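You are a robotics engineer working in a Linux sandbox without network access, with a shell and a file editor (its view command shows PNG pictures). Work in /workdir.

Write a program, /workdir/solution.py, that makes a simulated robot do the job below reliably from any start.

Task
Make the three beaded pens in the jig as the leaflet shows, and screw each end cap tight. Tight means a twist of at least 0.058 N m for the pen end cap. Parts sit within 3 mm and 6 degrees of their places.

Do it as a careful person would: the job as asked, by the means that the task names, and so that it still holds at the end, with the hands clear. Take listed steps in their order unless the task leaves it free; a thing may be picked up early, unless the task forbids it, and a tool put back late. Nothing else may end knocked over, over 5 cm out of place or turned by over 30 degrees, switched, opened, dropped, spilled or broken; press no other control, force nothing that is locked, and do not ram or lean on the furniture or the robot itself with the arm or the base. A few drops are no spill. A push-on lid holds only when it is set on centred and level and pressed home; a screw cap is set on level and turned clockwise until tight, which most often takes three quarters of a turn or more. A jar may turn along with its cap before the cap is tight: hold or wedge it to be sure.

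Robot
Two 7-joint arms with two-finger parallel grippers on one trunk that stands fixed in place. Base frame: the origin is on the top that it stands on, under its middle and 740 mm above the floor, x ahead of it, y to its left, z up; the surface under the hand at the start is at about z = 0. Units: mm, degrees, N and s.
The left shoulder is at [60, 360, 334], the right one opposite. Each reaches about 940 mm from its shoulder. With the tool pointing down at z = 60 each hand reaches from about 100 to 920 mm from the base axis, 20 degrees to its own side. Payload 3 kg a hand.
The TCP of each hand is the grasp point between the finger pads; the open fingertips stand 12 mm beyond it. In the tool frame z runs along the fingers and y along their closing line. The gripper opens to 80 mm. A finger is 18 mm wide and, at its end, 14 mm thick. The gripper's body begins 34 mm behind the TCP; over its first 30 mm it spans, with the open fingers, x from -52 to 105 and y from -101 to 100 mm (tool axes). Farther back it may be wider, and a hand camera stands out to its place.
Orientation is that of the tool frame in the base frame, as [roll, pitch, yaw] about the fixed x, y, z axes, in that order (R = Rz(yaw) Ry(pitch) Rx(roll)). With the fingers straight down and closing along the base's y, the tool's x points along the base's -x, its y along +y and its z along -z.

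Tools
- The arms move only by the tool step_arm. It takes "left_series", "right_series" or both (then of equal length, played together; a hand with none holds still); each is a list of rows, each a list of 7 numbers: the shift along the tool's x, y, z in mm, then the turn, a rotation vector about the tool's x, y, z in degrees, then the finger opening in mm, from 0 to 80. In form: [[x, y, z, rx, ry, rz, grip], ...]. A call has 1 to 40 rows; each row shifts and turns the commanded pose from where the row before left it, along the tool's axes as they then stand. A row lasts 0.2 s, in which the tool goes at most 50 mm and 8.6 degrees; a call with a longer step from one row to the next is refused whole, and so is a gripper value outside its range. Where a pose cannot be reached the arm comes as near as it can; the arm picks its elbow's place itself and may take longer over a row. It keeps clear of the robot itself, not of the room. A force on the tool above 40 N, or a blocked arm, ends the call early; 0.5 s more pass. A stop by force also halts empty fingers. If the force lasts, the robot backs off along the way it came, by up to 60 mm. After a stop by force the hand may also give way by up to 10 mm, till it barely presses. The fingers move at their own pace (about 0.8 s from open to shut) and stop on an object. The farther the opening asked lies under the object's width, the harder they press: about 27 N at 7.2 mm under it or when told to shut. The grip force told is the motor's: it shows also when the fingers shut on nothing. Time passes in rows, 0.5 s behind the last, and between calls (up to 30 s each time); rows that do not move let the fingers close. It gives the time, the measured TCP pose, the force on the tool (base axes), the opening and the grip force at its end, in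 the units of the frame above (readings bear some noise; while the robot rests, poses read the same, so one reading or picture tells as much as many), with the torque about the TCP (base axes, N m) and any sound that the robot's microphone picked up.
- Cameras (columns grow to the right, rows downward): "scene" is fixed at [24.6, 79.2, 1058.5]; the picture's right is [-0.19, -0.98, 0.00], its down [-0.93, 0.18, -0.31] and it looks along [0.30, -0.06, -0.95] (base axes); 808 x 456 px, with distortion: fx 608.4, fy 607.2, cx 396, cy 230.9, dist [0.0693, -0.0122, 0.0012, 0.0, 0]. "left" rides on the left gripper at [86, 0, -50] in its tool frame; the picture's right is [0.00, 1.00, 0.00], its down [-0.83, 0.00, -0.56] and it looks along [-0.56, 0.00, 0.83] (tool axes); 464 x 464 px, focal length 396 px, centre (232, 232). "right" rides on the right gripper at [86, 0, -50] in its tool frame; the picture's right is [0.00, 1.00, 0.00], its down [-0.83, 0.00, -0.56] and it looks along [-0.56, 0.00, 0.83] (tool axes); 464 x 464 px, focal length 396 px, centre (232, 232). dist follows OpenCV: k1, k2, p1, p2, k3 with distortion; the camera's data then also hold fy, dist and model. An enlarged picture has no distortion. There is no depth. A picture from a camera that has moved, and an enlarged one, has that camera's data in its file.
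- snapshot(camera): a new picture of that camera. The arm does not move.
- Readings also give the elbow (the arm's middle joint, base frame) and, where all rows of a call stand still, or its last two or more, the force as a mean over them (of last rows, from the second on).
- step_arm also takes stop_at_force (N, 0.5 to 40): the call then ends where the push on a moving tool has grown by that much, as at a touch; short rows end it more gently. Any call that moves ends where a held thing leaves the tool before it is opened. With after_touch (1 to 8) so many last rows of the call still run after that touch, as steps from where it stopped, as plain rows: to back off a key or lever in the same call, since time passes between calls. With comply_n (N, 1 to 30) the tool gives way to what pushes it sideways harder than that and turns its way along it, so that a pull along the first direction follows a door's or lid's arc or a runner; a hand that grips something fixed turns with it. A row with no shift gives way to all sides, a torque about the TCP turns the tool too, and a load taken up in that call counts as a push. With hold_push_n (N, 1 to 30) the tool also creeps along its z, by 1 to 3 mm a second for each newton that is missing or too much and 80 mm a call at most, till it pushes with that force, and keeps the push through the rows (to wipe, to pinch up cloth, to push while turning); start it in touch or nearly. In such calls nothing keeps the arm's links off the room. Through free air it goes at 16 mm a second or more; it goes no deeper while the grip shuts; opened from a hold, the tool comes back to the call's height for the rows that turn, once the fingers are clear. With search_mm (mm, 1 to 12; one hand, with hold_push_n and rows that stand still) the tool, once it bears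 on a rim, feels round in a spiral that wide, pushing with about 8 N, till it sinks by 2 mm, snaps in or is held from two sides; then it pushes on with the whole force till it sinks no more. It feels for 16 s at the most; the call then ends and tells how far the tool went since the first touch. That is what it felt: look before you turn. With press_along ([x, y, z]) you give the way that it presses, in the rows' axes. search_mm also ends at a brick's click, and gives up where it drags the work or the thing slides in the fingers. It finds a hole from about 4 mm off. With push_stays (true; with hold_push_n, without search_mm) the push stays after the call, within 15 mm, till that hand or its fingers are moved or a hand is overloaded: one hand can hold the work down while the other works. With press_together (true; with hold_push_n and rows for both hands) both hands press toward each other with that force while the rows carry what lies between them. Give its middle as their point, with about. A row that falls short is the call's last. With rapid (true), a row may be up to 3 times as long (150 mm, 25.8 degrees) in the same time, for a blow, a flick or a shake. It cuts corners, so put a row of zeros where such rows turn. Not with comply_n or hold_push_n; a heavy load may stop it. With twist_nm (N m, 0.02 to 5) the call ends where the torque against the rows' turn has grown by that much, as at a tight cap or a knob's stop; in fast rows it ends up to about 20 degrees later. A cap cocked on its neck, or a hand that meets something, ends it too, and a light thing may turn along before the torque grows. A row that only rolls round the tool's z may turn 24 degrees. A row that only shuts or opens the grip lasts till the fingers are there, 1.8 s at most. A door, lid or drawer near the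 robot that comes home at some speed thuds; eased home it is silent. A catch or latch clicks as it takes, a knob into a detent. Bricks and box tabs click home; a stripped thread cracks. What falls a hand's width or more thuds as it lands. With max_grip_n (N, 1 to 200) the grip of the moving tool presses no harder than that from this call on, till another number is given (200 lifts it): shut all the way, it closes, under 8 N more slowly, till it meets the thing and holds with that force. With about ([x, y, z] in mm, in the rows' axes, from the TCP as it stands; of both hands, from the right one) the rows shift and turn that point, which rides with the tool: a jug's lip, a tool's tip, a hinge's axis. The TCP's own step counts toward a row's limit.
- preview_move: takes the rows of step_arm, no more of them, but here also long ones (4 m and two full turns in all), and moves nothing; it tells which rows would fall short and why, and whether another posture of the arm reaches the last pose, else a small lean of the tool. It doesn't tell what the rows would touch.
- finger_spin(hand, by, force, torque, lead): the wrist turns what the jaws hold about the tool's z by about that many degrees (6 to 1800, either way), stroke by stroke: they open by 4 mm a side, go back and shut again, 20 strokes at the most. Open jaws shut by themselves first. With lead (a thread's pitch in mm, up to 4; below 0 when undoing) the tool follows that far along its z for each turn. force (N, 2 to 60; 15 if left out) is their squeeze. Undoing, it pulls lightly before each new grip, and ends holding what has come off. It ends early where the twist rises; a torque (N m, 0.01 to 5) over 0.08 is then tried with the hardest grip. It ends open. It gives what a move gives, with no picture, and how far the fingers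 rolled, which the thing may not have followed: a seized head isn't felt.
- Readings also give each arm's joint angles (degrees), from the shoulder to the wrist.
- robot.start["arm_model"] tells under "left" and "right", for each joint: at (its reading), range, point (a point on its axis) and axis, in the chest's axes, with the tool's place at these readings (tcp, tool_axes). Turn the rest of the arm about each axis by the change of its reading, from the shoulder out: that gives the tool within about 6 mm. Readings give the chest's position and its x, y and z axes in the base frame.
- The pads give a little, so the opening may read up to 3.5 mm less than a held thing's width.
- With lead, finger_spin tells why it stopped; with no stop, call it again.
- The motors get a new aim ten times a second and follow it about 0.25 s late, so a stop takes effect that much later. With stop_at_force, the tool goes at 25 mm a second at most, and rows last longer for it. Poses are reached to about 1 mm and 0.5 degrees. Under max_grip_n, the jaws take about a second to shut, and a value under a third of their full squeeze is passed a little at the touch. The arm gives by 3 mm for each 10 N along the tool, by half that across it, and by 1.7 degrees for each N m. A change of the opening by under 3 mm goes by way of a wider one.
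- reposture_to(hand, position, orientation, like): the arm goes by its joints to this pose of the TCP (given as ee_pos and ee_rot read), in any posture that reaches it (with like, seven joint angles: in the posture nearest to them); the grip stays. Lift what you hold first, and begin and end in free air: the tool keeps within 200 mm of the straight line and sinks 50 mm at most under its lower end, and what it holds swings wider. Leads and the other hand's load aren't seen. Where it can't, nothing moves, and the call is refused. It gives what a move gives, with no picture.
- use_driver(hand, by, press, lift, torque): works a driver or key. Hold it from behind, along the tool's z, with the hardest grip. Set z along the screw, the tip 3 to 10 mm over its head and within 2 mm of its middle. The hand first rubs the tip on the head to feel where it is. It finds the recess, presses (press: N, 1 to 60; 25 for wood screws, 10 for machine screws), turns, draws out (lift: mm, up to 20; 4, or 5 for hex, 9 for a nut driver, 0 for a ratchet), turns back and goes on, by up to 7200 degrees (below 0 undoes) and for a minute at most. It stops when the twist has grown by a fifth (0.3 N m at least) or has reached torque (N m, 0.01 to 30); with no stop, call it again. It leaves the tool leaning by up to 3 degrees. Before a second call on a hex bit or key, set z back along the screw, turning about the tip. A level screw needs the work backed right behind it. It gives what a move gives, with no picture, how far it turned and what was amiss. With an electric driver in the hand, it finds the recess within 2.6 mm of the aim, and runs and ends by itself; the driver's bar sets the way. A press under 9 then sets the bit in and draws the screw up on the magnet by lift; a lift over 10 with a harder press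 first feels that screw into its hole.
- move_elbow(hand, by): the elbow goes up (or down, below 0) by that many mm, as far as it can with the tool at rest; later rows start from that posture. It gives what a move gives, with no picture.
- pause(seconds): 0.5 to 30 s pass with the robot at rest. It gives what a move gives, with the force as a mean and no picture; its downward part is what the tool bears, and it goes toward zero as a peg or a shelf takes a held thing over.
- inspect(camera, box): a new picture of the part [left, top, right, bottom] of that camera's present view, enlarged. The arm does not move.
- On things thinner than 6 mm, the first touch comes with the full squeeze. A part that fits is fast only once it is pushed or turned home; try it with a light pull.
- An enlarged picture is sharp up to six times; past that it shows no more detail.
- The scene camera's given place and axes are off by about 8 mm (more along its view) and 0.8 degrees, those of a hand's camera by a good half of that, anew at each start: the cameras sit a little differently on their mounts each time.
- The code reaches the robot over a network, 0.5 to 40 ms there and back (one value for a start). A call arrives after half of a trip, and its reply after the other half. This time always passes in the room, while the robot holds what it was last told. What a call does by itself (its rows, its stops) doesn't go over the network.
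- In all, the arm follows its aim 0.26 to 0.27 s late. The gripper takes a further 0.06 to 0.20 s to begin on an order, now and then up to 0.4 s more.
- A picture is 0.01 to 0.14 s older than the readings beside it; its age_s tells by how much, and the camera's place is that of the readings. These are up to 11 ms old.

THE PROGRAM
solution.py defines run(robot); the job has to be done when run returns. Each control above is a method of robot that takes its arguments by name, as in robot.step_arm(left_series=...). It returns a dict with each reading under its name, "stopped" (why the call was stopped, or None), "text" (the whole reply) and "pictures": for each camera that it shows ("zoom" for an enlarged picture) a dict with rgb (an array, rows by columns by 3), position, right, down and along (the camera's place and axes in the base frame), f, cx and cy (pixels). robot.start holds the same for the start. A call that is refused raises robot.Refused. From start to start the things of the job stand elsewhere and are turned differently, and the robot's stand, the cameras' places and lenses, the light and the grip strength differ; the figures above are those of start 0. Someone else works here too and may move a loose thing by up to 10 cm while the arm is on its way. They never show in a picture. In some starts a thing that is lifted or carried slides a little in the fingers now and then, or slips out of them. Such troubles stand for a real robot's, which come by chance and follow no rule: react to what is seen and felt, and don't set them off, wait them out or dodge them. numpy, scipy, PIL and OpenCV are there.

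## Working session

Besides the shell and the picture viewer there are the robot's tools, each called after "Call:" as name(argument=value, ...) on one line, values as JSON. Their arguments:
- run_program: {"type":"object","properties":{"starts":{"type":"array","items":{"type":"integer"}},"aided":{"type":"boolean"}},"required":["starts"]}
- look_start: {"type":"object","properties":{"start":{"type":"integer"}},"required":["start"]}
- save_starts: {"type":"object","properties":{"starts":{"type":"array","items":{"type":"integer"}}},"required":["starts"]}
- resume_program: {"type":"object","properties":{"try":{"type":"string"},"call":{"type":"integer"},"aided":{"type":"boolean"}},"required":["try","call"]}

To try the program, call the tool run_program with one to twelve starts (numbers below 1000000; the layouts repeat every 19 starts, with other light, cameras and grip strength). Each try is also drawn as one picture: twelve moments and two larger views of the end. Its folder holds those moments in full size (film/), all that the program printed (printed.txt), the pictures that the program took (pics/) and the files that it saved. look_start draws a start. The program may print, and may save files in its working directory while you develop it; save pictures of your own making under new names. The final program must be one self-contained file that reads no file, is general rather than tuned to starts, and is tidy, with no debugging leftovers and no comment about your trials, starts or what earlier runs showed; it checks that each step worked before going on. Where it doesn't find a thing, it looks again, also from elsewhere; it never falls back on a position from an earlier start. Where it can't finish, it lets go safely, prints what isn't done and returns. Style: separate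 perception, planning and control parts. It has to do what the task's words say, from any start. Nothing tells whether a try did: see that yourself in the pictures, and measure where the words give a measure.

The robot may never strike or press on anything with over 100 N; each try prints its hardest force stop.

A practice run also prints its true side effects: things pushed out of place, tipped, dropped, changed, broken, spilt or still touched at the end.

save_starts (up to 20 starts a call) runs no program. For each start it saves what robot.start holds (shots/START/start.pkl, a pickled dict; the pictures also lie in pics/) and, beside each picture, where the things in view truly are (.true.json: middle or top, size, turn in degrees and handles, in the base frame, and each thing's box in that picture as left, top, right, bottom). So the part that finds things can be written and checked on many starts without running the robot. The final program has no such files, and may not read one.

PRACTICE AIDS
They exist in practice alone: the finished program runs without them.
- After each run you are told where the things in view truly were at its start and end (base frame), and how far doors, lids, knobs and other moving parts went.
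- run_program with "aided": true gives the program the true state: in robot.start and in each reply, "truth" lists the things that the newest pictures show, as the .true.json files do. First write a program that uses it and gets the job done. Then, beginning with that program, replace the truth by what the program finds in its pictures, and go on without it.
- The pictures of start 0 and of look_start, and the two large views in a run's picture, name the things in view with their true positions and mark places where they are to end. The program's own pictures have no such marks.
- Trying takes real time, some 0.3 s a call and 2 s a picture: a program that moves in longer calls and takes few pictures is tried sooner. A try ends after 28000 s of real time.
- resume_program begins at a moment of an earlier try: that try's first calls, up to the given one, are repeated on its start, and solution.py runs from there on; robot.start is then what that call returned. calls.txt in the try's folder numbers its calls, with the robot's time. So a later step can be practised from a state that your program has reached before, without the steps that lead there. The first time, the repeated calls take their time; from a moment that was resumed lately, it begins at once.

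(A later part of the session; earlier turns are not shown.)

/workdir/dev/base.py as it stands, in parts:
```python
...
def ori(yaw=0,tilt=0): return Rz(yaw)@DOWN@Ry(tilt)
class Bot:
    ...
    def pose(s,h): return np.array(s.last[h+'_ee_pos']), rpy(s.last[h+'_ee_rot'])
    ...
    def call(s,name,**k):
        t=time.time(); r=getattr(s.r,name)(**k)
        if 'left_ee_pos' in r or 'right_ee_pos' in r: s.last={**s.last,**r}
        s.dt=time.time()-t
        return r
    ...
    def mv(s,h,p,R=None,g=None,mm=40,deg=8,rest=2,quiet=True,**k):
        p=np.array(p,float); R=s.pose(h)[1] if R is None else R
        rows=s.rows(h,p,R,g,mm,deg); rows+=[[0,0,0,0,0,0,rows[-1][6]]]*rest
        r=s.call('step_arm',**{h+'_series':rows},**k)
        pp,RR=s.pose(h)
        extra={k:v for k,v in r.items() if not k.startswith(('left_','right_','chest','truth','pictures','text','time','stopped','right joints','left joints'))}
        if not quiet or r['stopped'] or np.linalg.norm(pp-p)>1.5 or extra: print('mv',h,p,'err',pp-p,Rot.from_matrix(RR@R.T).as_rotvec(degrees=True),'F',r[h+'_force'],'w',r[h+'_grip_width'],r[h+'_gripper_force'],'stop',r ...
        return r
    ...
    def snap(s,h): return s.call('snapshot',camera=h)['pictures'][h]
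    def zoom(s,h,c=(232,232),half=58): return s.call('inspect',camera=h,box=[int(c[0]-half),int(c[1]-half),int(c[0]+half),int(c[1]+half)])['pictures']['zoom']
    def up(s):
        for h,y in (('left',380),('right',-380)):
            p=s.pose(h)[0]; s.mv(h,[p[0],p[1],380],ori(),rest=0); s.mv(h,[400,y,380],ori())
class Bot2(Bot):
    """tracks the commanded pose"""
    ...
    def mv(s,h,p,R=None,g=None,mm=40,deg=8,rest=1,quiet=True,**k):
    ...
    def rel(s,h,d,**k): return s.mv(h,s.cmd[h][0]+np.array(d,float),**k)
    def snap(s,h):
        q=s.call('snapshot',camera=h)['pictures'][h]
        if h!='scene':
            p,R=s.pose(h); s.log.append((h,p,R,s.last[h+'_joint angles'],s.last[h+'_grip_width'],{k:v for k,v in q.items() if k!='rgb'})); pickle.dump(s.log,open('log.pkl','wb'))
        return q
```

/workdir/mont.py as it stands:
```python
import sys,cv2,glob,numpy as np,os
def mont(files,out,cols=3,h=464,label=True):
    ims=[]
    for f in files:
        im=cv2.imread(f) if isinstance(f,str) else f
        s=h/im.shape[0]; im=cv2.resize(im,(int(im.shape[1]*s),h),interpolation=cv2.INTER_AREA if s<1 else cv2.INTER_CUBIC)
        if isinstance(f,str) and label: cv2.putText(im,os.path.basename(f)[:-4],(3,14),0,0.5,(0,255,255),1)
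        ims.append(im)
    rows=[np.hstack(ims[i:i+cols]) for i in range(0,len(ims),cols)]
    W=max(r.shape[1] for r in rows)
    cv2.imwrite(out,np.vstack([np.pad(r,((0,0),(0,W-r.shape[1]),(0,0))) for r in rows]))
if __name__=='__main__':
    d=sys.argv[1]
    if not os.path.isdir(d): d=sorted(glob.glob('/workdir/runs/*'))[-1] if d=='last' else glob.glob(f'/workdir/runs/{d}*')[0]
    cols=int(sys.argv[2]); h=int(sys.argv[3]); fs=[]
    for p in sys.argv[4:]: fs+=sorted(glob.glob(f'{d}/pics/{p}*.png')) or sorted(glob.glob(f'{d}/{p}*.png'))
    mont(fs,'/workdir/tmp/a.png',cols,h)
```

Call:
run_program(starts=[0], aided=true)

```text
start 0: the program ran to its end; ended at 59 s after 60 calls; force stops 1, the hardest at 59 N; side effects: none; picture: runs/008_start0/film.png
truly, at the start (base frame, mm): pen beading jig middle [335.0, 10.0, 24.0], turned -90.0 degrees; pink pen barrel middle [380.0, -225.0, 77.0], turned -90.0 degrees; round green bead middle [211.0, 199.0, 7.0], turned 166.0 degrees; daisy bead middle [447.0, 333.0, 11.0], turned -155.0 degrees; round pink bead middle [189.0, 296.0, 7.0], turned -101.0 degrees; teal pen barrel middle [380.0, -285.0, 77.0], turned -90.0 degrees; round orange bead middle [220.0, 130.0, 7.0], turned 119.0 degrees; wooden barrel bead middle [195.0, -9.0, 11.0], turned 16.0 degrees; round blue bead middle [344.0, 284.0, 15.0], turned -63.0 degrees; black pen barrel middle [380.0, -165.0, 77.0], turned -90.0 degrees; round red bead middle [390.0, 422.0, 7.0], turned 56.0 degrees; gold lantern bead middle [213.0, 395.0, 11.0], turned -13.0 degrees; round purple bead middle [416.0, 111.0, 7.0], turned -123.0 degrees; pen end cap middle [260.0, 2.0, 8.0], turned -157.0 degrees; pen end cap middle [205.0, -112.0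, 8.0], turned 154.0 degrees; pen end cap middle [460.0, -444.0, 8.0], turned 122.0 degrees
truly, at the end (base frame, mm): pen beading jig middle [335.0, 10.0, 24.0], turned -90.0 degrees; pink pen barrel middle [343.0, 70.0, 81.0], turned -90.0 degrees; round green bead middle [211.0, 199.0, 7.0], turned 166.0 degrees; round pink bead middle [189.0, 296.0, 7.0], turned -101.0 degrees; teal pen barrel middle [380.0, -285.0, 77.0], turned -90.0 degrees; round orange bead middle [326.0, 135.0, 7.0], turned 106.0 degrees; wooden barrel bead middle [342.0, 70.0, 103.0], turned -24.0 degrees; black pen barrel middle [380.0, -165.0, 77.0], turned -90.0 degrees; gold lantern bead middle [213.0, 395.0, 11.0], turned -13.0 degrees; round purple bead middle [416.0, 111.0, 7.0], turned -123.0 degrees; pen end cap middle [260.0, 2.0, 8.0], turned -157.0 degrees; pen end cap middle [205.0, -112.0, 8.0], turned 154.0 degrees; pen end cap middle [460.0, -444.0, 8.0], turned 122.0 degrees; round black bead middle [275.0, 237.0, 20.0], turned -90.0 degrees; bead peg board middle [335.0, 265.0, 13.0], turned -90.0 degrees; beaded pen leaflet middle [571.0, -14.0, 133.0], turned -89.0 degrees
n the tool passed its limit at 59 N (the readings are from after the stop) (hand on the other arm); the commanded pose is now the measured one t 36.6 {'stops so far': '1, the hardest at 59 N'}
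mv right [343.  70. 135.] err [-30.7  16.8  45.1] [ 0.17 -0.27 -0.09] F [0.5, -0.6, -0.8] w 14.8 13.3 stop stopped in row 4 (right hand): the force on the tool changed by as much as was asked (hand on the other arm); the commanded pose now lies on the row's line, as far along as the tool got t 38.0 {'stops so far': '1, the hardest at 59 N'}
mv right [312.3  86.8 180.1] err [-0.4  0.1  0.1] [-0.21  0.46 -0.21] F [-1.2, -1.4, 0.5] w 29.7 0.0 stop None t 39.6 {'heard': 'thud', 'stops so far': '1, the hardest at 59 N'}
mv right [312.3  86.8 240.1] err [ 1.7  0.3 -0.3] [-0.19  0.37 -0.21] F [0.1, -0.1, 0.7] w 29.7 0.1 stop None t 40.7 {'stops so far': '1, the hardest at 59 N'}
   T pink pen barrel [343.0, 70.0, 81.0] -90.0 0
   T round orange bead [326.0, 135.0, 7.0] 106.0 0
mv right [195.  -9. 200.] err [-1.2  1.4  1.7] [-0.07  0.35 -0.4 ] F [-0.4, -0.3, 0.1] w 33.9 0.0 stop None t 42.3 {'stops so far': '1, the hardest at 59 N'}
mv right [195.  -9.  40.] err [ 0.3  0.7 -1.9] [-0.14  0.42 -0.5 ] F [-0.5, -0.7, 0.1] w 33.9 0.0 stop None t 43.9 {'stops so far': '1, the hardest at 59 N'}
mv right [195.  -9.  14.] err [-0.7  0.6 -0.4] [-0.14  0.42 -0.5 ] F [0.3, 0.5, -0.5] w 33.9 0.1 stop None t 45.2 {'stops so far': '1, the hardest at 59 N'}
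mv right [195.  -9.  14.] err [-0.8  0.6 -0.4] [-0.14  0.42 -0.5 ] F [-0.9, -0.4, -0.2] w 16.3 12.8 stop None t 47.4 {'stops so far': '1, the hardest at 59 N'}
mv right [195.  -9. 200.] err [-1.9 -0.3  0.1] [-0.14  0.42 -0.5 ] F [0.9, -0.4, 0.1] w 16.3 13.2 stop None t 49.2 {'stops so far': '1, the hardest at 59 N'}
mv right [343.  70. 175.] err [ 0.1 -0.2 -0.5] [-0.1  0.2 -0.4] F [0.3, -0.6, 0.3] w 16.3 12.7 stop None t 51.2 {'stops so far': '1, the hardest at 59 N'}
mv right [343.  70. 135.] err [-0.1 -0.1  0.1] [-0.1  0.2 -0.3] F [-0.8, -0.5, -0.3] w 16.3 12.7 stop None t 56.1 {'stops so far': '1, the hardest at 59 N'}
mv right [342.9  69.9 135.1] err [-0.1  0.  -0.1] [-0.1  0.2 -0.3] F [-0.3, -0.3, -0.7] w 30.1 0.0 stop None t 57.5 {'stops so far': '1, the hardest at 59 N'}
mv right [342.9  69.9 195.1] err [-1.6 -5.3 -6.2] [-1.9   0.71 -0.59] F [0.9, -4.7, -13.3] w 30.1 0.1 stop None t 58.6 {'stops so far': '1, the hardest at 59 N'}
   T pink pen barrel [343.0, 70.0, 81.0] -90.0 0
   T wooden barrel bead [342.0, 70.0, 103.0] -24.0 0
```

```bash
cd /workdir; python3 mont.py last 6 310 '0[1-9]' 
```

```text
(no output)
```

View /workdir/tmp/a.png

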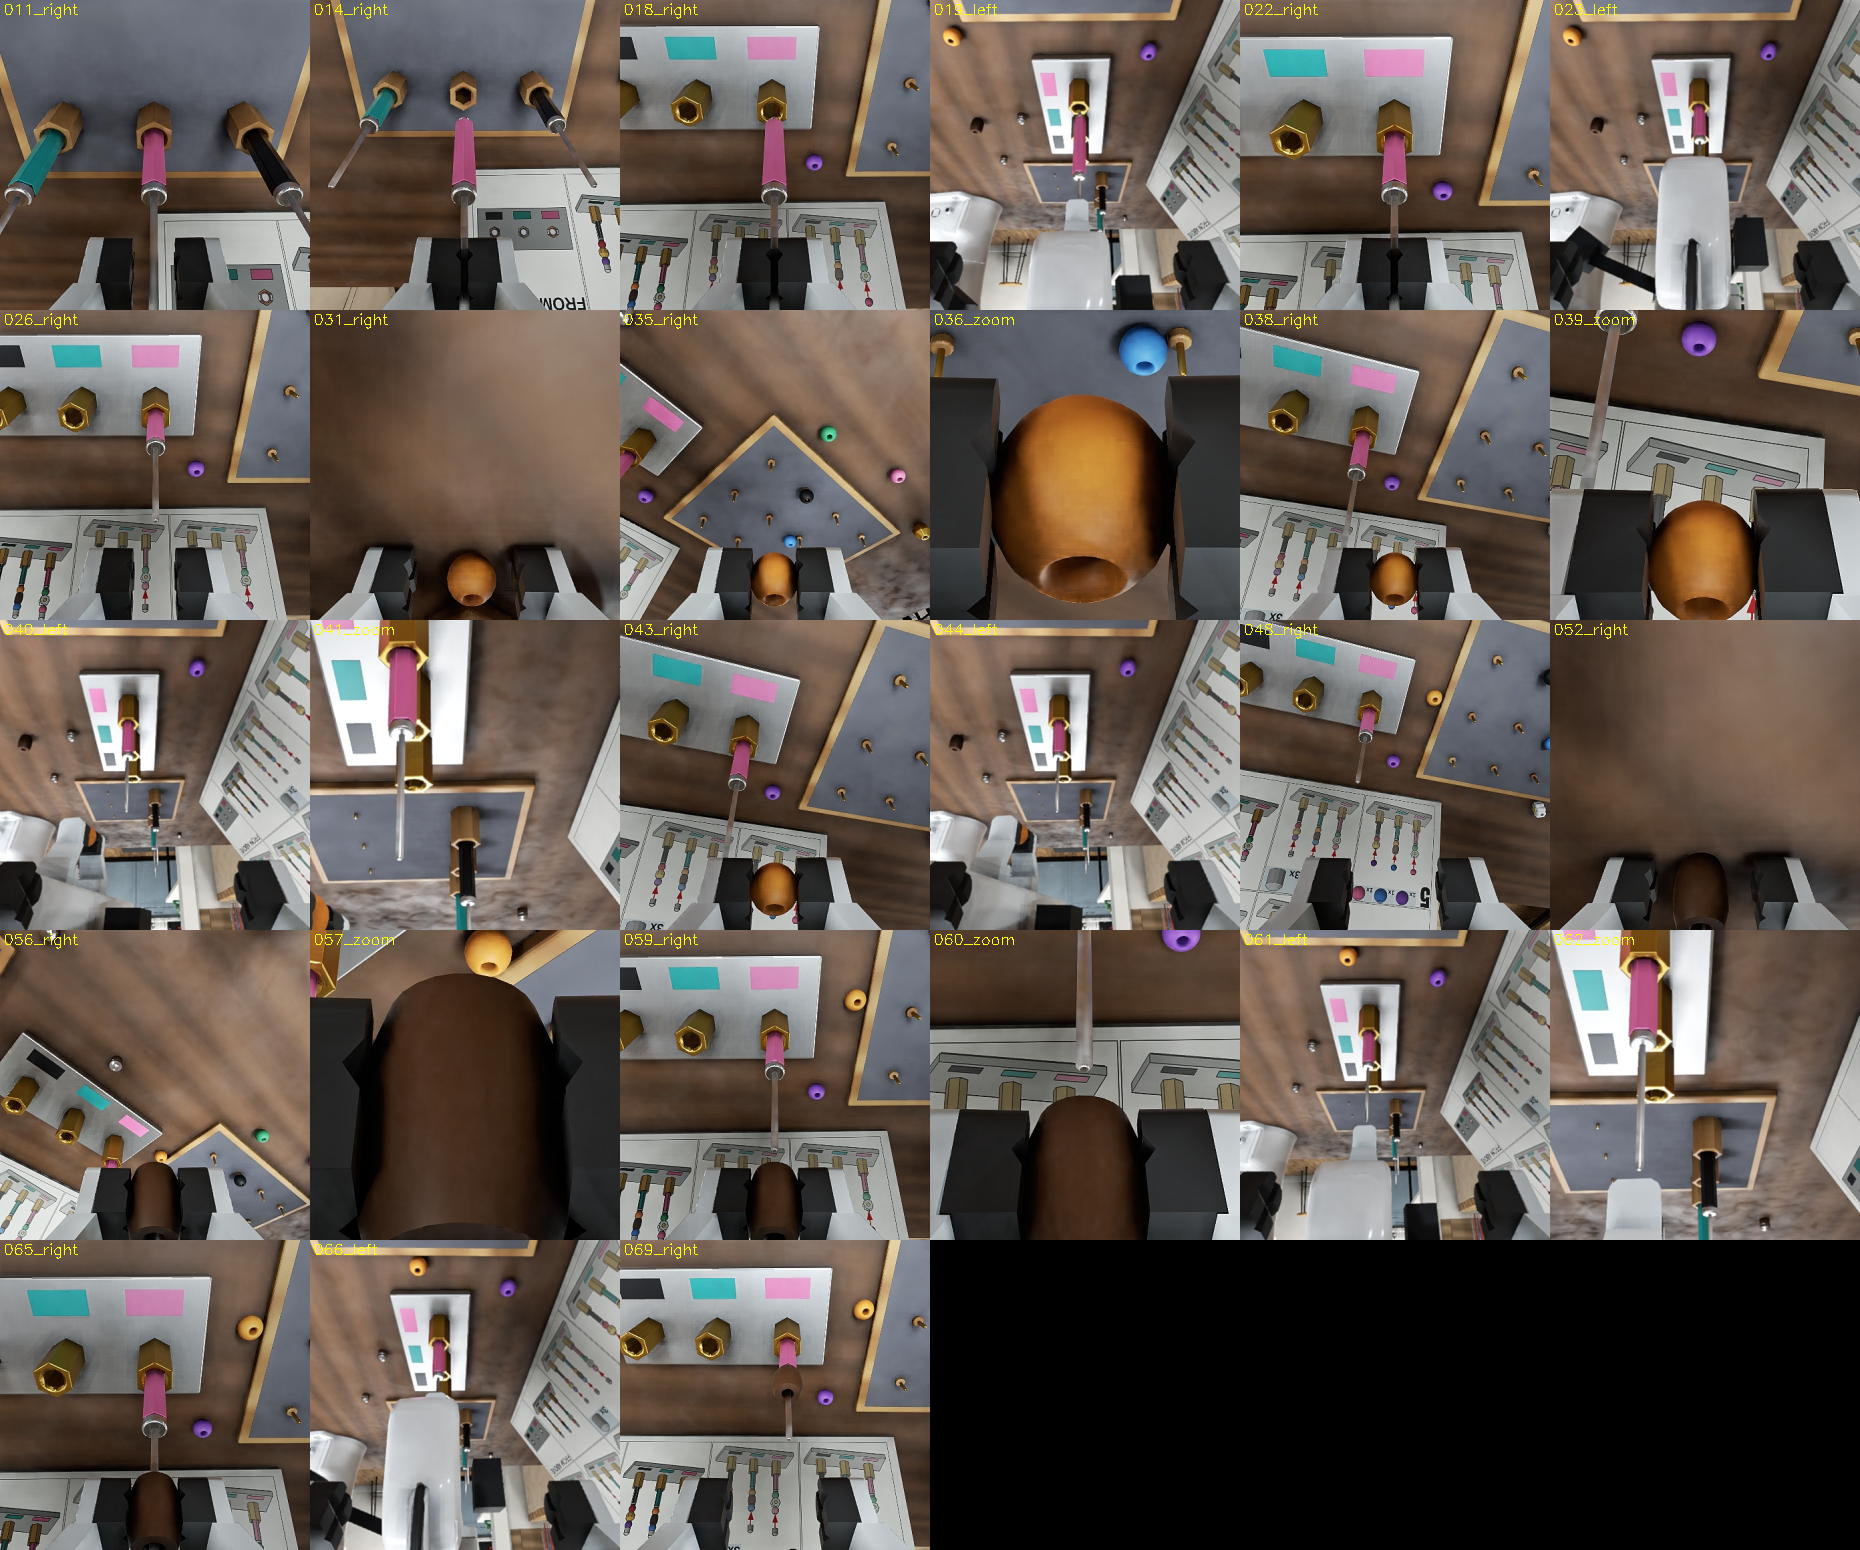

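```bash
cd /workdir; head -12 runs/008_start0/printed.txt | cut -c1-420; python3 - <<'EOF'
s=open('dev/base.py').read()
s=s.replace("'right joints','left joints'))}\n        s.cmd","'right joints','left joints','stops so'))}\n        s.cmd")
open('dev/base.py','w').write(s)
EOF
cat > dev/e6.py <<'EOF'
def tr(r,*names):
    for t in r.get('truth',[]):
        if any(n in t['name'] for n in names): print('   T',t['name'],t['centre'],t['yaw'],t['tilt'])
def short(r): print({k:v for k,v in r.items() if not k.startswith(('left_','chest','truth','pictures','text','right_j','right_el'))})
def run(robot):
    b=Bot2(robot)
    b.up()
    h='right'
    b.mv('left',[300,620,330],ori(45))
    b.mv(h,[380,-225,200],ori(),g=14)
    b.mv(h,[380,-225,126],mm=20)
    b.mv(h,[380,-225,126],g=0,rest=2)
    b.mv(h,[380,-225,190],mm=20)
    b.mv(h,[343,-100,200],ori(0),rest=0)
    b.mv(h,[343,70,172],ori(0))
    b.mv(h,[343,70,126],mm=3,stop_at_force=4,quiet=False)
    b.mv(h,b.pose(h)[0],g=14,rest=2)
    b.rel(h,[0,0,70])
    for name,P,zc,yaw in (('orange',[220,130],7.4,45),('wooden',[195,-9],11,45),('green',[211,199],7.4,70)):
        b.mv(h,[*P,200],ori(yaw),g=34)
        b.mv(h,[*P,40])
        b.mv(h,[*P,14],mm=10)
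        b.mv(h,[*P,14],g=0,rest=2,max_grip_n=15)
        b.mv(h,[*P,200])
        b.mv(h,[343,70,175],ori(0))
        b.mv(h,[343,70,145],mm=2,stop_at_force=3,quiet=False)
        b.mv(h,b.pose(h)[0],g=30,rest=2)
        b.rel(h,[0,0,50])
        r=b.call('snapshot',camera=h); tr(r,'pink pen',name)
    b.zoom(h,(232,290),50)
    P=[260,2]
    b.mv(h,[*P,200],ori(0),g=30)
    b.mv(h,[*P,40])
    b.mv(h,[*P,14],mm=10); b.snap(h)
    b.mv(h,[*P,14],g=0,rest=2,max_grip_n=20,quiet=False)
    b.mv(h,[*P,200]); b.zoom(h,(232,390),60)
    b.mv(h,[343,70,175],ori(0)); b.zoom(h,(232,350),80)
    r=b.mv(h,[343,70,145],mm=1,stop_at_force=3,quiet=False)
    b.zoom(h,(232,350),80)
    r=b.call('snapshot',camera=h); tr(r,'pink pen','cap')
    r=b.call('finger_spin',hand=h,by=1440,force=25,torque=0.07,lead=0.5); short(r)
    b.cmd[h]=b.pose(h)
    b.zoom(h,(232,350),80)
    b.rel(h,[0,0,50],g=30)
    r=b.call('snapshot',camera=h); tr(r,'pink pen','cap','green','orange','wooden')
    b.zoom(h,(232,290),50)
EOF
cat dev/base.py dev/kin.py dev/e6.py > solution.py
```

```text
mv right [ 380. -225.  126.] err [-0.9  0.   0.7] [ 0.   0.1 -0.1] F [0.7, 0.6, -0.4] w 2.5 26.9 stop None t 15.0 {}
mv right [ 380. -225.  190.] err [0.8 0.6 0.2] [ 0.1  0.1 -0.1] F [1.2, -0.3, 0.2] w 2.5 27.4 stop None t 16.6 {}
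   T pink pen barrel [382.0, -224.0, 140.0] -90.0 0
mv right [343.  70. 126.] err [ 0.8 -0.4  4.7] [ 0.1  0.2 -0.1] F [-0.5, 0.0, 1.0] w 2.5 27.1 stop stopped in row 16 (right hand): the force on the tool changed by as much as was asked; the commanded pose now lies on the row's line, as far along as the tool got t 23.5 {}
mv right [343.8  69.6 130.7] err [ 0.   0.  -0.1] [0. 0. 0.] F [0.3, -0.1, 0.5] w 14.3 0.0 stop None t 24.9 {}
   T pink pen barrel [343.0, 70.0, 81.0] -90.0 0
mv right [220. 130.  40.] err [ 0.5 -4.  -0.1] [ 0.14 -0.14  0.  ] F [-0.2, 0.8, -0.1] w 34.5 0.1 stop None t 29.6 {}
mv right [220. 130.  14.] err [ 0.3 -2.9 -1.3] [ 0.14 -0.14  0.  ] F [0.2, -0.2, -0.2] w 34.5 0.1 stop None t 31.0 {}
mv right [220. 130.  14.] err [ 0.3 -2.9 -1.3] [ 0.14 -0.14  0.  ] F [-0.2, 0.2, 0.2] w 14.8 13.2 stop None t 32.9 {}
mv right [343.  70. 175.] err [-31.5  17.5   6.8] [ 0.57 -3.06 13.7 ] F [-1.2, -0.8, -0.2] w 14.8 13.4 stop stopped in row 7 (left hand): the force on the tool passed its limit at 59 N (the readings are from after the stop) (hand on the other arm); the commanded pose is now the measured one t 36.6 {'stops so far': '1, the hardest at 59 N'}
mv right [343.  70. 135.] err [-30.7  16.8  45.1] [ 0.17 -0.27 -0.09] F [0.5, -0.6, -0.8] w 14.8 13.3 stop stopped in row 4 (right hand): the force on the tool changed by as much as was asked (hand on the other arm); the commanded pose now lies on the row's line, as far along as the tool got t 38.0 {'stops so far': '1, the hardest at 59 N'}
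mv right [312.3  86.8 180.1] err [-0.4  0.1  0.1] [-0.21  0.46 -0.21] F [-1.2, -1.4, 0.5] w 29.7 0.0 stop None t 39.6 {'heard': 'thud', 'stops so far': '1, the hardest at 59 N'}
```

Call:
run_program(starts=[0], aided=true)

```text
start 0: the program ran to its end; ended at 146 s after 62 calls; force stops 1, the hardest at 40 N; side effects: none; picture: runs/009_start0/film.png
truly, at the start (base frame, mm): pen beading jig middle [335.0, 10.0, 24.0], turned -90.0 degrees; pink pen barrel middle [380.0, -225.0, 77.0], turned -90.0 degrees; round green bead middle [211.0, 199.0, 7.0], turned 166.0 degrees; daisy bead middle [447.0, 333.0, 11.0], turned -155.0 degrees; round pink bead middle [189.0, 296.0, 7.0], turned -101.0 degrees; teal pen barrel middle [380.0, -285.0, 77.0], turned -90.0 degrees; round orange bead middle [220.0, 130.0, 7.0], turned 119.0 degrees; wooden barrel bead middle [195.0, -9.0, 11.0], turned 16.0 degrees; round blue bead middle [344.0, 284.0, 15.0], turned -63.0 degrees; black pen barrel middle [380.0, -165.0, 77.0], turned -90.0 degrees; round red bead middle [390.0, 422.0, 7.0], turned 56.0 degrees; gold lantern bead middle [213.0, 395.0, 11.0], turned -13.0 degrees; round purple bead middle [416.0, 111.0, 7.0], turned -123.0 degrees; pen end cap middle [260.0, 2.0, 8.0], turned -157.0 degrees; pen end cap middle [205.0, -112.0, 8.0], turned 154.0 degrees; pen end cap middle [460.0, -444.0, 8.0], turned 122.0 degrees
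truly, at the end (base frame, mm): pen beading jig middle [335.0, 10.0, 24.0], turned -90.0 degrees; pink pen barrel middle [343.0, 70.0, 81.0], turned -98.0 degrees; round green bead middle [343.0, 69.0, 136.0], turned 88.0 degrees; daisy bead middle [447.0, 333.0, 11.0], turned -155.0 degrees; round pink bead middle [189.0, 296.0, 7.0], turned -101.0 degrees; round orange bead middle [343.0, 69.0, 99.0], turned 65.0 degrees; wooden barrel bead middle [343.0, 69.0, 118.0], turned -29.0 degrees; round blue bead middle [337.0, 291.0, 15.0], turned -65.0 degrees; black pen barrel middle [380.0, -165.0, 77.0], turned -90.0 degrees; round red bead middle [390.0, 422.0, 7.0], turned 56.0 degrees; gold lantern bead middle [213.0, 395.0, 11.0], turned -13.0 degrees; round purple bead middle [416.0, 111.0, 7.0], turned -123.0 degrees; pen end cap middle [343.0, 70.0, 151.0], turned 10.0 degrees; pen end cap middle [205.0, -112.0, 8.0], turned 154.0 degrees; beaded pen leaflet middle [571.0, -14.0, 133.0], turned -89.0 degrees; round black bead middle [267.0, 246.0, 20.0], turned -92.0 degrees
  40.] err [ 4.6 -5.7 -0.3] [-0.35 -0.08 -3.  ] F [0.2, -0.4, 0.9] w 34.0 0.0 stop None t 61.0 {}
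mv right [211. 199.  14.] err [ 5.5 -6.6  6.5] [-0.3  -0.21 -3.  ] F [0.2, -0.1, 1.0] w 34.0 0.1 stop stopped in row 4 (right hand): the force on the tool passed its limit at 40 N (the readings are from after the stop); the commanded pose is now the measured one t 62.3 {}
mv right [211. 199.  14.] err [2.8 2.1 6.1] [ 0.16 -0.39 -0.2 ] F [3.5, -3.0, 16.0] w 15.3 13.4 stop None t 63.6 {}
mv right [211. 199. 200.] err [  1.    2.  -13.9] [-0.24  0.21 -0.2 ] F [-0.2, -0.6, -0.3] w 14.9 15.6 stop None t 65.3 {'right hand out of reach, approached as far as the arm can': 'row 5 (row 5: the arm would meet the other arm; short by 14.0 mm and 0.0 degrees)'}
mv right [343.  70. 145.] err [ 0.4 -0.1 24.4] [0.1 0.  0.1] F [0.4, 0.4, 0.5] w 14.9 15.5 stop stopped in row 4 (right hand): the force on the tool changed by as much as was asked; the commanded pose now lies on the row's line, as far along as the tool got t 69.2 {}
   T pink pen barrel [343.0, 70.0, 81.0] -90.0 0
   T round green bead [343.0, 70.0, 136.0] 95.0 0
mv right [260.   2.  14.] err [ 0.4 -1.6  0.7] [0.1 0.  0.1] F [0.4, 0.4, 0.1] w 11.9 15.5 stop None t 78.0 {}
mv right [343.  70. 175.] err [0.7 2.8 2.1] [-0.1 -0.2  0.2] F [0.2, -0.7, 0.7] w 11.9 15.7 stop None t 81.1 {}
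mv right [343.  70. 145.] err [ 0.7 -0.6 14.9] [-0.1 -0.2  0.2] F [-0.4, -0.8, -0.7] w 11.8 15.9 stop stopped in row 20 (right hand): the force on the tool changed by as much as was asked; the commanded pose now lies on the row's line, as far along as the tool got t 85.6 {}
   T pink pen barrel [343.0, 70.0, 81.0] -90.0 0
   T pen end cap [343.0, 69.0, 153.0] -156.0 0
   T pen end cap [205.0, -112.0, 8.0] 154.0 0
   T pen end cap [460.0, -444.0, 8.0] 122.0 0
{'stopped': None, 'time': 144.9, 'right_ee_pos': [344.0, 69.2, 158.6], 'right_ee_rot': [179.7, -0.4, 150.2], 'right_force': [0.0, 0.1, 0.3], 'right_mean force': [0.27, 0.13, -0.08], 'right_moment': [0.03, -0.02, 0.01], 'right_grip_width': 20.2, 'right_gripper_force': 0.0, 'stops so far': '1, the hardest at 40 N', 'fingers rolled': 930.0, 'strokes': 6}
   T pink pen barrel [343.0, 70.0, 81.0] -98.0 0
   T round green bead [343.0, 69.0, 136.0] 88.0 0
   T round orange bead [343.0, 69.0, 99.0] 65.0 0
   T wooden barrel bead [343.0, 69.0, 118.0] -29.0 0
   T pen end cap [343.0, 70.0, 151.0] 10.0 0
   T pen end cap [205.0, -112.0, 8.0] 154.0 0
   T pen end cap [460.0, -444.0, 8.0] 122.0 0
```

```bash
cd /workdir; python3 mont.py last 5 330 '0[4-9]'; head -8 runs/009_start0/printed.txt | cut -c1-420; tail -12 runs/009_start0/calls.txt
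```

```text
mv right [343.  70. 126.] err [ 0.6 -0.2  4.4] [ 0.1  0.1 -0.1] F [-0.7, -0.4, 1.5] w 2.5 27.6 stop stopped in row 16 (right hand): the force on the tool changed by as much as was asked; the commanded pose now lies on the row's line, as far along as the tool got t 20.6 {}
mv right [343.  70. 145.] err [-0.6 -0.5  0.8] [-0.3 -0.1  0.1] F [-0.7, -0.4, 0.1] w 15.0 16.7 stop None t 37.5 {}
   T pink pen barrel [343.0, 70.0, 81.0] -90.0 0
   T round orange bead [344.0, 69.0, 99.0] 72.0 0
mv right [343.  70. 145.] err [ 0.2 -0.1  0.6] [-0.1 -0.1  0.1] F [0.3, 0.1, 0.0] w 16.2 12.8 stop None t 54.4 {}
   T pink pen barrel [343.0, 70.0, 81.0] -90.0 0
   T wooden barrel bead [344.0, 70.0, 118.0] -21.0 0
mv right [211. 199. 200.] err [ 4.9 -5.7 -0.4] [-0.39 -0.17 -2.8 ] F [0.8, 0.3, 0.3] w 34.0 0.0 stop None t 59.5 {'right hand out of reach, approached as far as the arm can': 'row 9 (row 9: the arm would meet the other arm; short by 8.0 mm and 3.0 degrees)'}
51 79.7 s step_arm
52 79.8 s inspect
53 81.1 s step_arm
54 81.1 s inspect
55 85.6 s step_arm
56 85.7 s inspect
57 85.7 s snapshot
58 144.9 s finger_spin
59 144.9 s inspect
60 146.1 s step_arm
61 146.1 s snapshot
62 146.2 s inspect
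```

View /workdir/tmp/a.png

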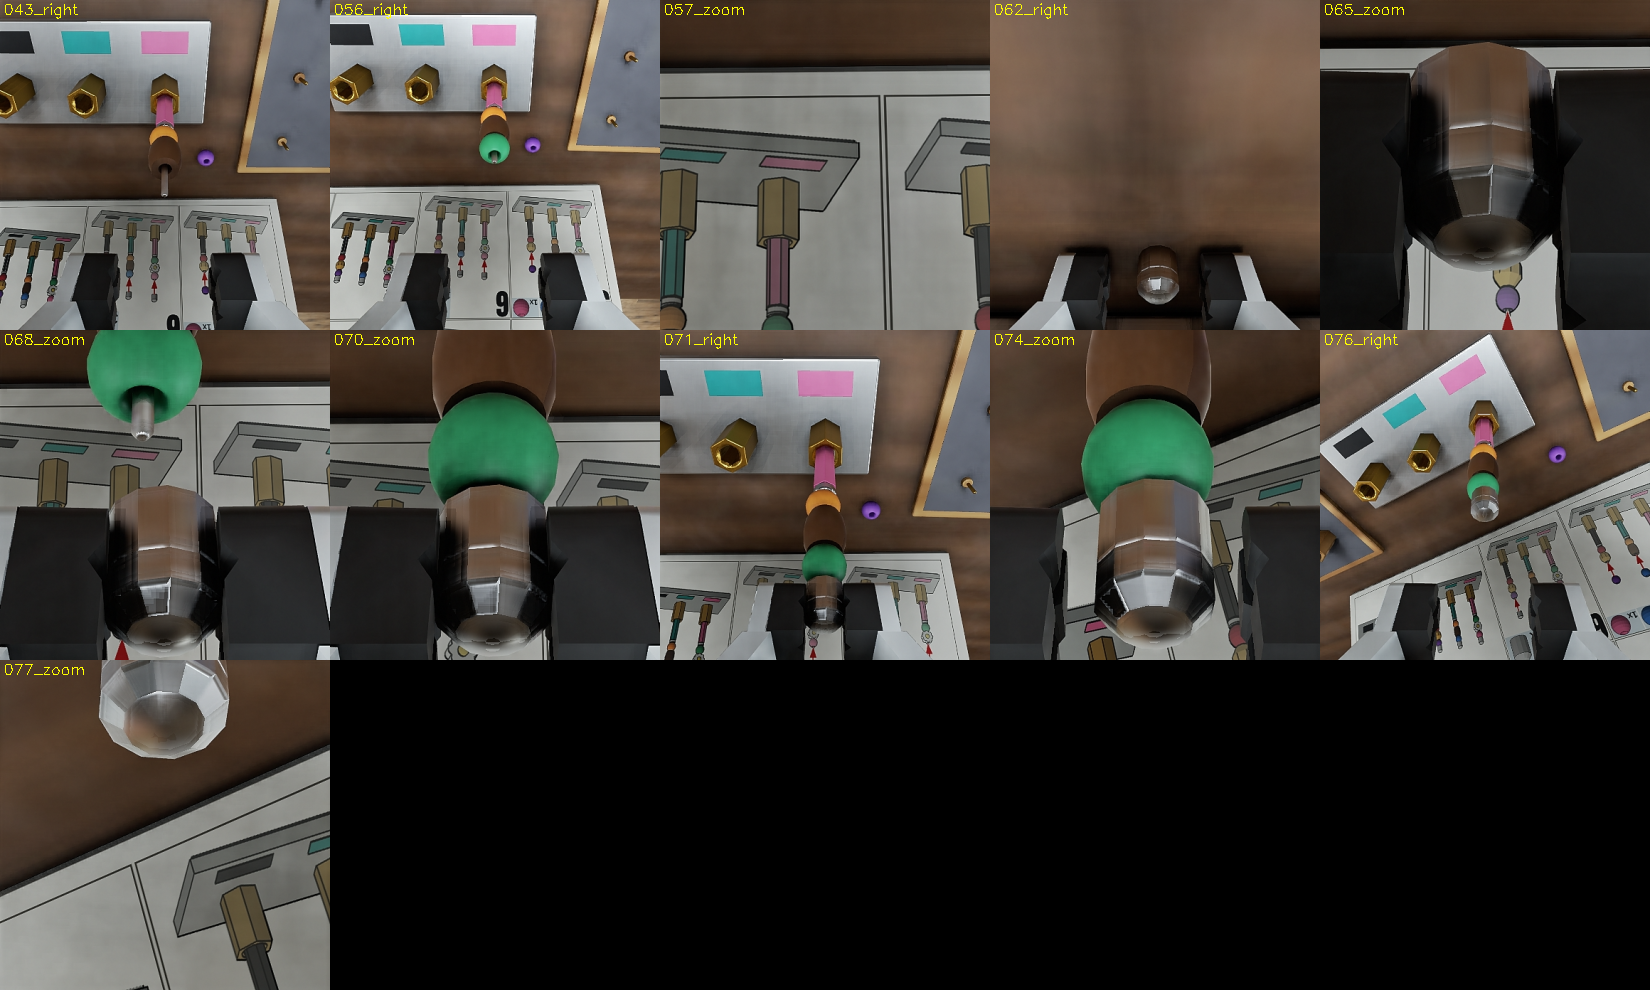

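```bash
cd /workdir; cat > dev/e7.py <<'EOF'
def tr(r,*names):
    return ' '.join('%s %s %s;'%(t['name'][-8:],t['centre'],t['yaw']) for t in r.get('truth',[]) if any(n in t['name'] for n in names) and t['centre'][2]>50)
def short(r): print({k:v for k,v in r.items() if not k.startswith(('left_','chest','truth','pictures','text','right_j','right_el'))})
def run(robot):
    b=Bot2(robot); h='right'
    def mom(n=6):
        m=[b.call('pause',seconds=0.5)[h+'_moment'][2] for i in range(n)]
        return '%.3f+-%.3f'%(np.mean(m),np.std(m))
    r=b.call('pause',seconds=2); short(r)
    print(mom(10))
    z=b.pose(h)[0]
    for k in range(8):
        r=b.call('step_arm',right_series=[[0,0,0.09,0,0,20,0]]*9,twist_nm=0.06,max_grip_n=25)
        print(k,'stop',r['stopped'],r.get('heard'),r[h+'_ee_pos'],r[h+'_ee_rot'],r[h+'_force'],mom(3),tr(r,'cap','pink pen'),r['time'])
        if r['stopped']: break
        b.call('step_arm',right_series=[[0,0,0,0,0,0,22]])
        b.call('step_arm',right_series=[[0,0,0,0,0,-20,22]]*9)
        b.call('step_arm',right_series=[[0,0,0,0,0,0,0]])
    for k in range(16):
        r=b.call('step_arm',right_series=[[0,0,0,0,0,2.5,0]]*2)
        print(k,r['stopped'],r.get('heard'),r[h+'_ee_rot'][2],r[h+'_grip_width'],mom(5),tr(r,'cap','pink pen','jig'))
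EOF
cat dev/base.py dev/kin.py dev/e7.py > solution.py
```

```text
(no output)
```

Call:
resume_program(try="009_start0", call=57, aided=true)

```text
start 0: the program ran to its end; ended at 281 s after 163 calls; force stops 1, the hardest at 40 N; side effects: pen pink is still touched; picture: runs/010_start0/film.png
truly, at the start (base frame, mm): pen beading jig middle [335.0, 10.0, 24.0], turned -90.0 degrees; pink pen barrel middle [380.0, -225.0, 77.0], turned -90.0 degrees; round green bead middle [211.0, 199.0, 7.0], turned 166.0 degrees; daisy bead middle [447.0, 333.0, 11.0], turned -155.0 degrees; round pink bead middle [189.0, 296.0, 7.0], turned -101.0 degrees; teal pen barrel middle [380.0, -285.0, 77.0], turned -90.0 degrees; round orange bead middle [220.0, 130.0, 7.0], turned 119.0 degrees; wooden barrel bead middle [195.0, -9.0, 11.0], turned 16.0 degrees; round blue bead middle [344.0, 284.0, 15.0], turned -63.0 degrees; black pen barrel middle [380.0, -165.0, 77.0], turned -90.0 degrees; round red bead middle [390.0, 422.0, 7.0], turned 56.0 degrees; gold lantern bead middle [213.0, 395.0, 11.0], turned -13.0 degrees; round purple bead middle [416.0, 111.0, 7.0], turned -123.0 degrees; pen end cap middle [260.0, 2.0, 8.0], turned -157.0 degrees; pen end cap middle [205.0, -112.0, 8.0], turned 154.0 degrees; pen end cap middle [460.0, -444.0, 8.0], turned 122.0 degrees
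truly, at the end (base frame, mm): pen beading jig middle [335.0, 10.0, 24.0], turned -90.0 degrees; pink pen barrel middle [343.0, 70.0, 81.0], turned -98.0 degrees; round green bead middle [266.0, 170.0, 16.0], turned -88.0 degrees; daisy bead middle [447.0, 333.0, 11.0], turned -155.0 degrees; round pink bead middle [189.0, 296.0, 7.0], turned -101.0 degrees; teal pen barrel middle [380.0, -285.0, 77.0], turned -90.0 degrees; round orange bead middle [343.0, 69.0, 99.0], turned 58.0 degrees; wooden barrel bead middle [343.0, 69.0, 118.0], turned -34.0 degrees; round blue bead middle [333.0, 293.0, 15.0], turned -65.0 degrees; black pen barrel middle [380.0, -165.0, 77.0], turned -90.0 degrees; round red bead middle [390.0, 422.0, 7.0], turned 56.0 degrees; gold lantern bead middle [213.0, 395.0, 11.0], turned -13.0 degrees; round purple bead middle [416.0, 111.0, 7.0], turned -123.0 degrees; pen end cap middle [356.0, 129.0, 6.0], turned -40.0 degrees; pen end cap middle [460.0, -444.0, 8.0], turned 122.0 degrees; round black bead middle [263.0, 247.0, 20.0], turned -92.0 degrees
ht_ee_rot': [179.4, 0.1, -179.8], 'right_force': [-0.8, 0.2, 1.0], 'right_mean force': [-0.1, -0.13, 0.5], 'right_moment': [0.01, -0.03, 0.01], 'right_grip_width': 12.0, 'right_gripper_force': 16.6, 'stops so far': '1, the hardest at 40 N'}
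-0.003+-0.008
0 stop None None [342.9, 69.1, 161.6] [-179.8, -0.3, 76.7] [-0.4, 0.1, 2.4] 0.010+-0.008 n barrel [344.0, 69.0, 81.0] -91.0;  end cap [343.0, 70.0, 157.0] 100.0; 102.7
1 stop None None [343.0, 68.9, 161.8] [-179.7, -0.7, 75.8] [-0.2, -0.3, 4.0] -0.007+-0.012 n barrel [342.0, 70.0, 81.0] -91.0; 112.6
2 stop None None [343.1, 68.6, 159.9] [-179.9, -0.6, 76.3] [-0.6, 0.4, -0.1] 0.003+-0.005 n barrel [343.0, 70.0, 81.0] -98.0; 123.0
3 stop None None [343.0, 68.9, 159.2] [179.9, -0.7, 76.1] [-0.6, 0.1, 3.5] 0.003+-0.019 n barrel [343.0, 70.0, 81.0] -98.0; 134.0
4 stop None None [342.8, 69.3, 158.6] [179.9, -0.6, 76.2] [0.1, 0.3, 3.7] -0.010+-0.008 n barrel [343.0, 70.0, 81.0] -99.0; 144.9
5 stop None None [343.0, 68.9, 156.9] [179.9, -0.4, 75.9] [-0.5, 0.9, 2.9] 0.003+-0.009 n barrel [343.0, 70.0, 81.0] -98.0; 155.4
6 stop None None [343.1, 69.5, 156.9] [-180.0, -0.5, 76.0] [-1.0, 0.2, 3.5] -0.010+-0.008 n barrel [343.0, 70.0, 81.0] -99.0; 166.0
7 stop None None [343.1, 69.2, 156.0] [-179.7, -0.6, 76.1] [-1.3, -0.7, 3.0] 0.013+-0.031 n barrel [343.0, 70.0, 81.0] -98.0; 176.5
0 None None -108.9 2.3 0.020+-0.018 n barrel [343.0, 70.0, 81.0] -97.0;
1 None None -113.4 2.3 0.008+-0.019 n barrel [343.0, 70.0, 81.0] -98.0;
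2 None None -118.5 2.3 -0.002+-0.016 n barrel [343.0, 70.0, 81.0] -99.0;
3 None None -123.6 1.7 0.024+-0.008 n barrel [343.0, 70.0, 81.0] -99.0;
4 None None -128.5 1.8 0.020+-0.017 n barrel [343.0, 70.0, 81.0] -99.0;
5 None None -133.8 1.7 0.016+-0.015 n barrel [344.0, 70.0, 81.0] -98.0;
6 None None -138.7 1.9 0.008+-0.010 n barrel [344.0, 70.0, 81.0] -97.0;
7 None None -143.4 1.9 0.036+-0.024 n barrel [344.0, 70.0, 81.0] -98.0;
8 None None -148.8 1.8 0.020+-0.018 n barrel [343.0, 70.0, 81.0] -98.0;
9 None None -153.5 1.8 0.022+-0.030 n barrel [343.0, 70.0, 81.0] -99.0;
10 None None -158.6 1.9 0.018+-0.022 n barrel [343.0, 70.0, 81.0] -98.0;
11 None None -163.5 1.8 0.004+-0.010 n barrel [344.0, 70.0, 81.0] -98.0;
12 None None -168.8 2.1 0.010+-0.017 n barrel [344.0, 70.0, 81.0] -97.0;
13 None None -173.6 2.1 0.002+-0.015 n barrel [343.0, 70.0, 81.0] -98.0;
14 None None -178.5 1.6 0.024+-0.025 n barrel [343.0, 70.0, 81.0] -98.0;
15 None None 176.5 1.6 0.014+-0.024 n barrel [343.0, 70.0, 81.0] -98.0;
```

```bash
cd /workdir; cat > dev/e8.py <<'EOF'
def run(robot):
    b=Bot2(robot); h='right'
    b.up()
    b.mv('left',[300,620,330],ori(45))
    T=np.array([343,70,175.])
    b.mv(h,T,ori())
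    def show(tag,T):
        p,R=b.pose(h); q=b.call('inspect',camera=h,box=[200,200,260,260])['pictures']['zoom']
        print(tag,'read',p-T,'cam',q['position']-ori()@[86,0,-50]-T,'cmd',b.cmd[h][0]-T,'rot',Rot.from_matrix(R@ori().T).as_rotvec(degrees=True),b.last['time'])
    show('arr',T)
    for i in range(2): b.rel(h,[0,0,0]); show('zero',T)
    b.call('pause',seconds=2); show('pause',T)
    for i in range(6):
        b.rel(h,(T-b.pose(h)[0])*.8); show('corr',T)
    for i in range(7):
        T=T-[0,0,3]; b.rel(h,[0,0,-3],mm=1,stop_at_force=3); show('down',T)
    for i in range(4):
        T=T+[0,0,5]; b.rel(h,[0,0,5],mm=5); show('up',T)
    for i in range(4):
        T=T-[0,0,5]; b.rel(h,[0,0,-5],mm=.5); show('slow',T)
EOF
cat dev/base.py dev/kin.py dev/e8.py > solution.py
```

```text
(no output)
```

Call:
run_program(starts=[0])

```text
start 0: the program ran to its end; ended at 46 s after 55 calls; force stops 0; side effects: none; picture: runs/011_start0/film.png
truly, at the start (base frame, mm): pen beading jig middle [335.0, 10.0, 24.0], turned -90.0 degrees; pink pen barrel middle [380.0, -225.0, 77.0], turned -90.0 degrees; round green bead middle [211.0, 199.0, 7.0], turned 166.0 degrees; daisy bead middle [447.0, 333.0, 11.0], turned -155.0 degrees; round pink bead middle [189.0, 296.0, 7.0], turned -101.0 degrees; teal pen barrel middle [380.0, -285.0, 77.0], turned -90.0 degrees; round orange bead middle [220.0, 130.0, 7.0], turned 119.0 degrees; wooden barrel bead middle [195.0, -9.0, 11.0], turned 16.0 degrees; round blue bead middle [344.0, 284.0, 15.0], turned -63.0 degrees; black pen barrel middle [380.0, -165.0, 77.0], turned -90.0 degrees; round red bead middle [390.0, 422.0, 7.0], turned 56.0 degrees; gold lantern bead middle [213.0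, 395.0, 11.0], turned -13.0 degrees; round purple bead middle [416.0, 111.0, 7.0], turned -123.0 degrees; pen end cap middle [260.0, 2.0, 8.0], turned -157.0 degrees; pen end cap middle [205.0, -112.0, 8.0], turned 154.0 degrees; pen end cap middle [460.0, -444.0, 8.0], turned 122.0 degrees
truly, at the end (base frame, mm): pen beading jig middle [335.0, 10.0, 24.0], turned -90.0 degrees; round green bead middle [211.0, 199.0, 7.0], turned 166.0 degrees; daisy bead middle [447.0, 333.0, 11.0], turned -155.0 degrees; round pink bead middle [189.0, 296.0, 7.0], turned -101.0 degrees; round orange bead middle [220.0, 130.0, 7.0], turned 119.0 degrees; wooden barrel bead middle [195.0, -9.0, 11.0], turned 16.0 degrees; round blue bead middle [344.0, 284.0, 15.0], turned -63.0 degrees; round red bead middle [390.0, 422.0, 7.0], turned 56.0 degrees; gold lantern bead middle [213.0, 395.0, 11.0], turned -13.0 degrees; round purple bead middle [416.0, 111.0, 7.0], turned -123.0 degrees; pen end cap middle [260.0, 2.0, 8.0], turned -157.0 degrees; pen end cap middle [205.0, -112.0, 8.0], turned 154.0 degrees; round black bead middle [275.0, 237.0, 20.0], turned -90.0 degrees; beaded pen leaflet middle [571.0, -14.0, 133.0], turned -89.0 degrees; bead peg board middle [335.0, 265.0, 13.0], turned -90.0 degrees; round yellow bead middle [395.0, 349.0, 20.0], turned -90.0 degrees
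 0.] rot [-0.1  0.  -0. ] 10.7
mv right [343.  70. 175.] err [ 2.6 -2.4  0.3] [-0.  0. -0.] F [-0.4, 0.9, -0.8] w 80.2 0.0 stop None t 11.7 {}
zero read [ 2.6 -2.4  0.3] cam [ 2.5 -2.3  0.4] cmd [0. 0. 0.] rot [-0.  0. -0.] 11.7
mv right [343.  70. 175.] err [ 2.5 -2.3  0.3] [-0.  0. -0.] F [-0.3, 0.3, 0.1] w 80.2 0.0 stop None t 12.7 {}
zero read [ 2.5 -2.3  0.3] cam [ 2.5 -2.3  0.3] cmd [0. 0. 0.] rot [-0.  0. -0.] 12.7
pause read [ 2.6 -2.3  0.3] cam [ 2.5 -2.3  0.3] cmd [0. 0. 0.] rot [-0.  0. -0.] 15.3
corr read [-0.9 -0.2 -0.2] cam [-1.1 -0.2 -0.2] cmd [-2.08  1.84 -0.24] rot [-0.  0. -0.] 16.2
corr read [-0.5  0.8 -0.3] cam [-0.9  0.7 -0.4] cmd [-1.36  2.   -0.08] rot [-0.  0. -0.] 17.2
corr read [-0.5  0.8 -0.2] cam [-0.9  0.7 -0.4] cmd [-0.96  1.36  0.16] rot [-0.  0. -0.] 18.2
corr read [ 0.3  0.6 -0.4] cam [ 0.3  0.8 -0.4] cmd [-0.56  0.72  0.32] rot [-0.  0. -0.] 19.2
corr read [-0.3  0.2 -0.1] cam [-0.3  0.2 -0.1] cmd [-0.8   0.24  0.64] rot [-0.  0. -0.] 20.2
corr read [-0.3  0.2  0. ] cam [-0.3  0.2 -0.1] cmd [-0.56  0.08  0.72] rot [-0.  0. -0.] 21.2
down read [-0.9  0.2 -0.3] cam [-1.   0.1 -0.1] cmd [-0.56  0.08  0.72] rot [-0.  0. -0.] 22.5
down read [-0.6  0.2  0.4] cam [-1.   0.4  0.6] cmd [-0.56  0.08  0.72] rot [-0.  0. -0.] 23.9
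down read [-0.8 -0.7  0.1] cam [-1.2 -0.9  0.1] cmd [-0.56  0.08  0.72] rot [-0.  0. -0.] 25.3
down read [-0.6 -0.8 -0.1] cam [-1.  -1.  -0.1] cmd [-0.56  0.08  0.72] rot [-0.  0. -0.] 26.7
down read [-0.7 -0.5 -0.3] cam [-0.9 -0.7 -0.1] cmd [-0.56  0.08  0.72] rot [-0.  0. -0.] 28.1
down read [-1.8 -0.4  0.2] cam [-2.  -0.7  0.3] cmd [-0.56  0.08  0.72] rot [-0.  0. -0.] 29.4
down read [-0.5 -0.5  0.1] cam [-0.7 -0.4 -0.2] cmd [-0.56  0.08  0.72] rot [-0.  0. -0.] 30.8
up read [-0.6 -0.8  0.3] cam [-0.9 -0.7  0.3] cmd [-0.56  0.08  0.72] rot [-0.  0. -0.] 31.8
up read [-0.7 -0.8  1. ] cam [-1.  -0.7  0.9] cmd [-0.56  0.08  0.72] rot [-0.  0. -0.] 32.8
up read [-0.4 -0.2  0.8] cam [-0.7  0.   0.8] cmd [-0.56  0.08  0.72] rot [-0.  0. -0.] 33.8
up read [-1.7 -0.1  0.2] cam [-1.8 -0.1  0.2] cmd [-0.56  0.08  0.72] rot [-0.  0. -0.] 34.7
slow read [-0.1 -0.3  0.1] cam [-0.3 -0.4  0.5] cmd [-0.56  0.08  0.72] rot [-0.  0. -0.] 37.5
slow read [-0.2 -0.5 -0.2] cam [-0.6 -0.4 -0.1] cmd [-0.56  0.08  0.72] rot [-0.  0. -0.] 40.3
slow read [-0.8  0.1  0.3] cam [-0.9  0.1  0.4] cmd [-0.56  0.08  0.72] rot [-0.  0. -0.] 43.1
slow read [-0.2 -0.2  0.8] cam [-0.6 -0.4  1. ] cmd [-0.56  0.08  0.72] rot [-0.  0. -0.] 45.9
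```

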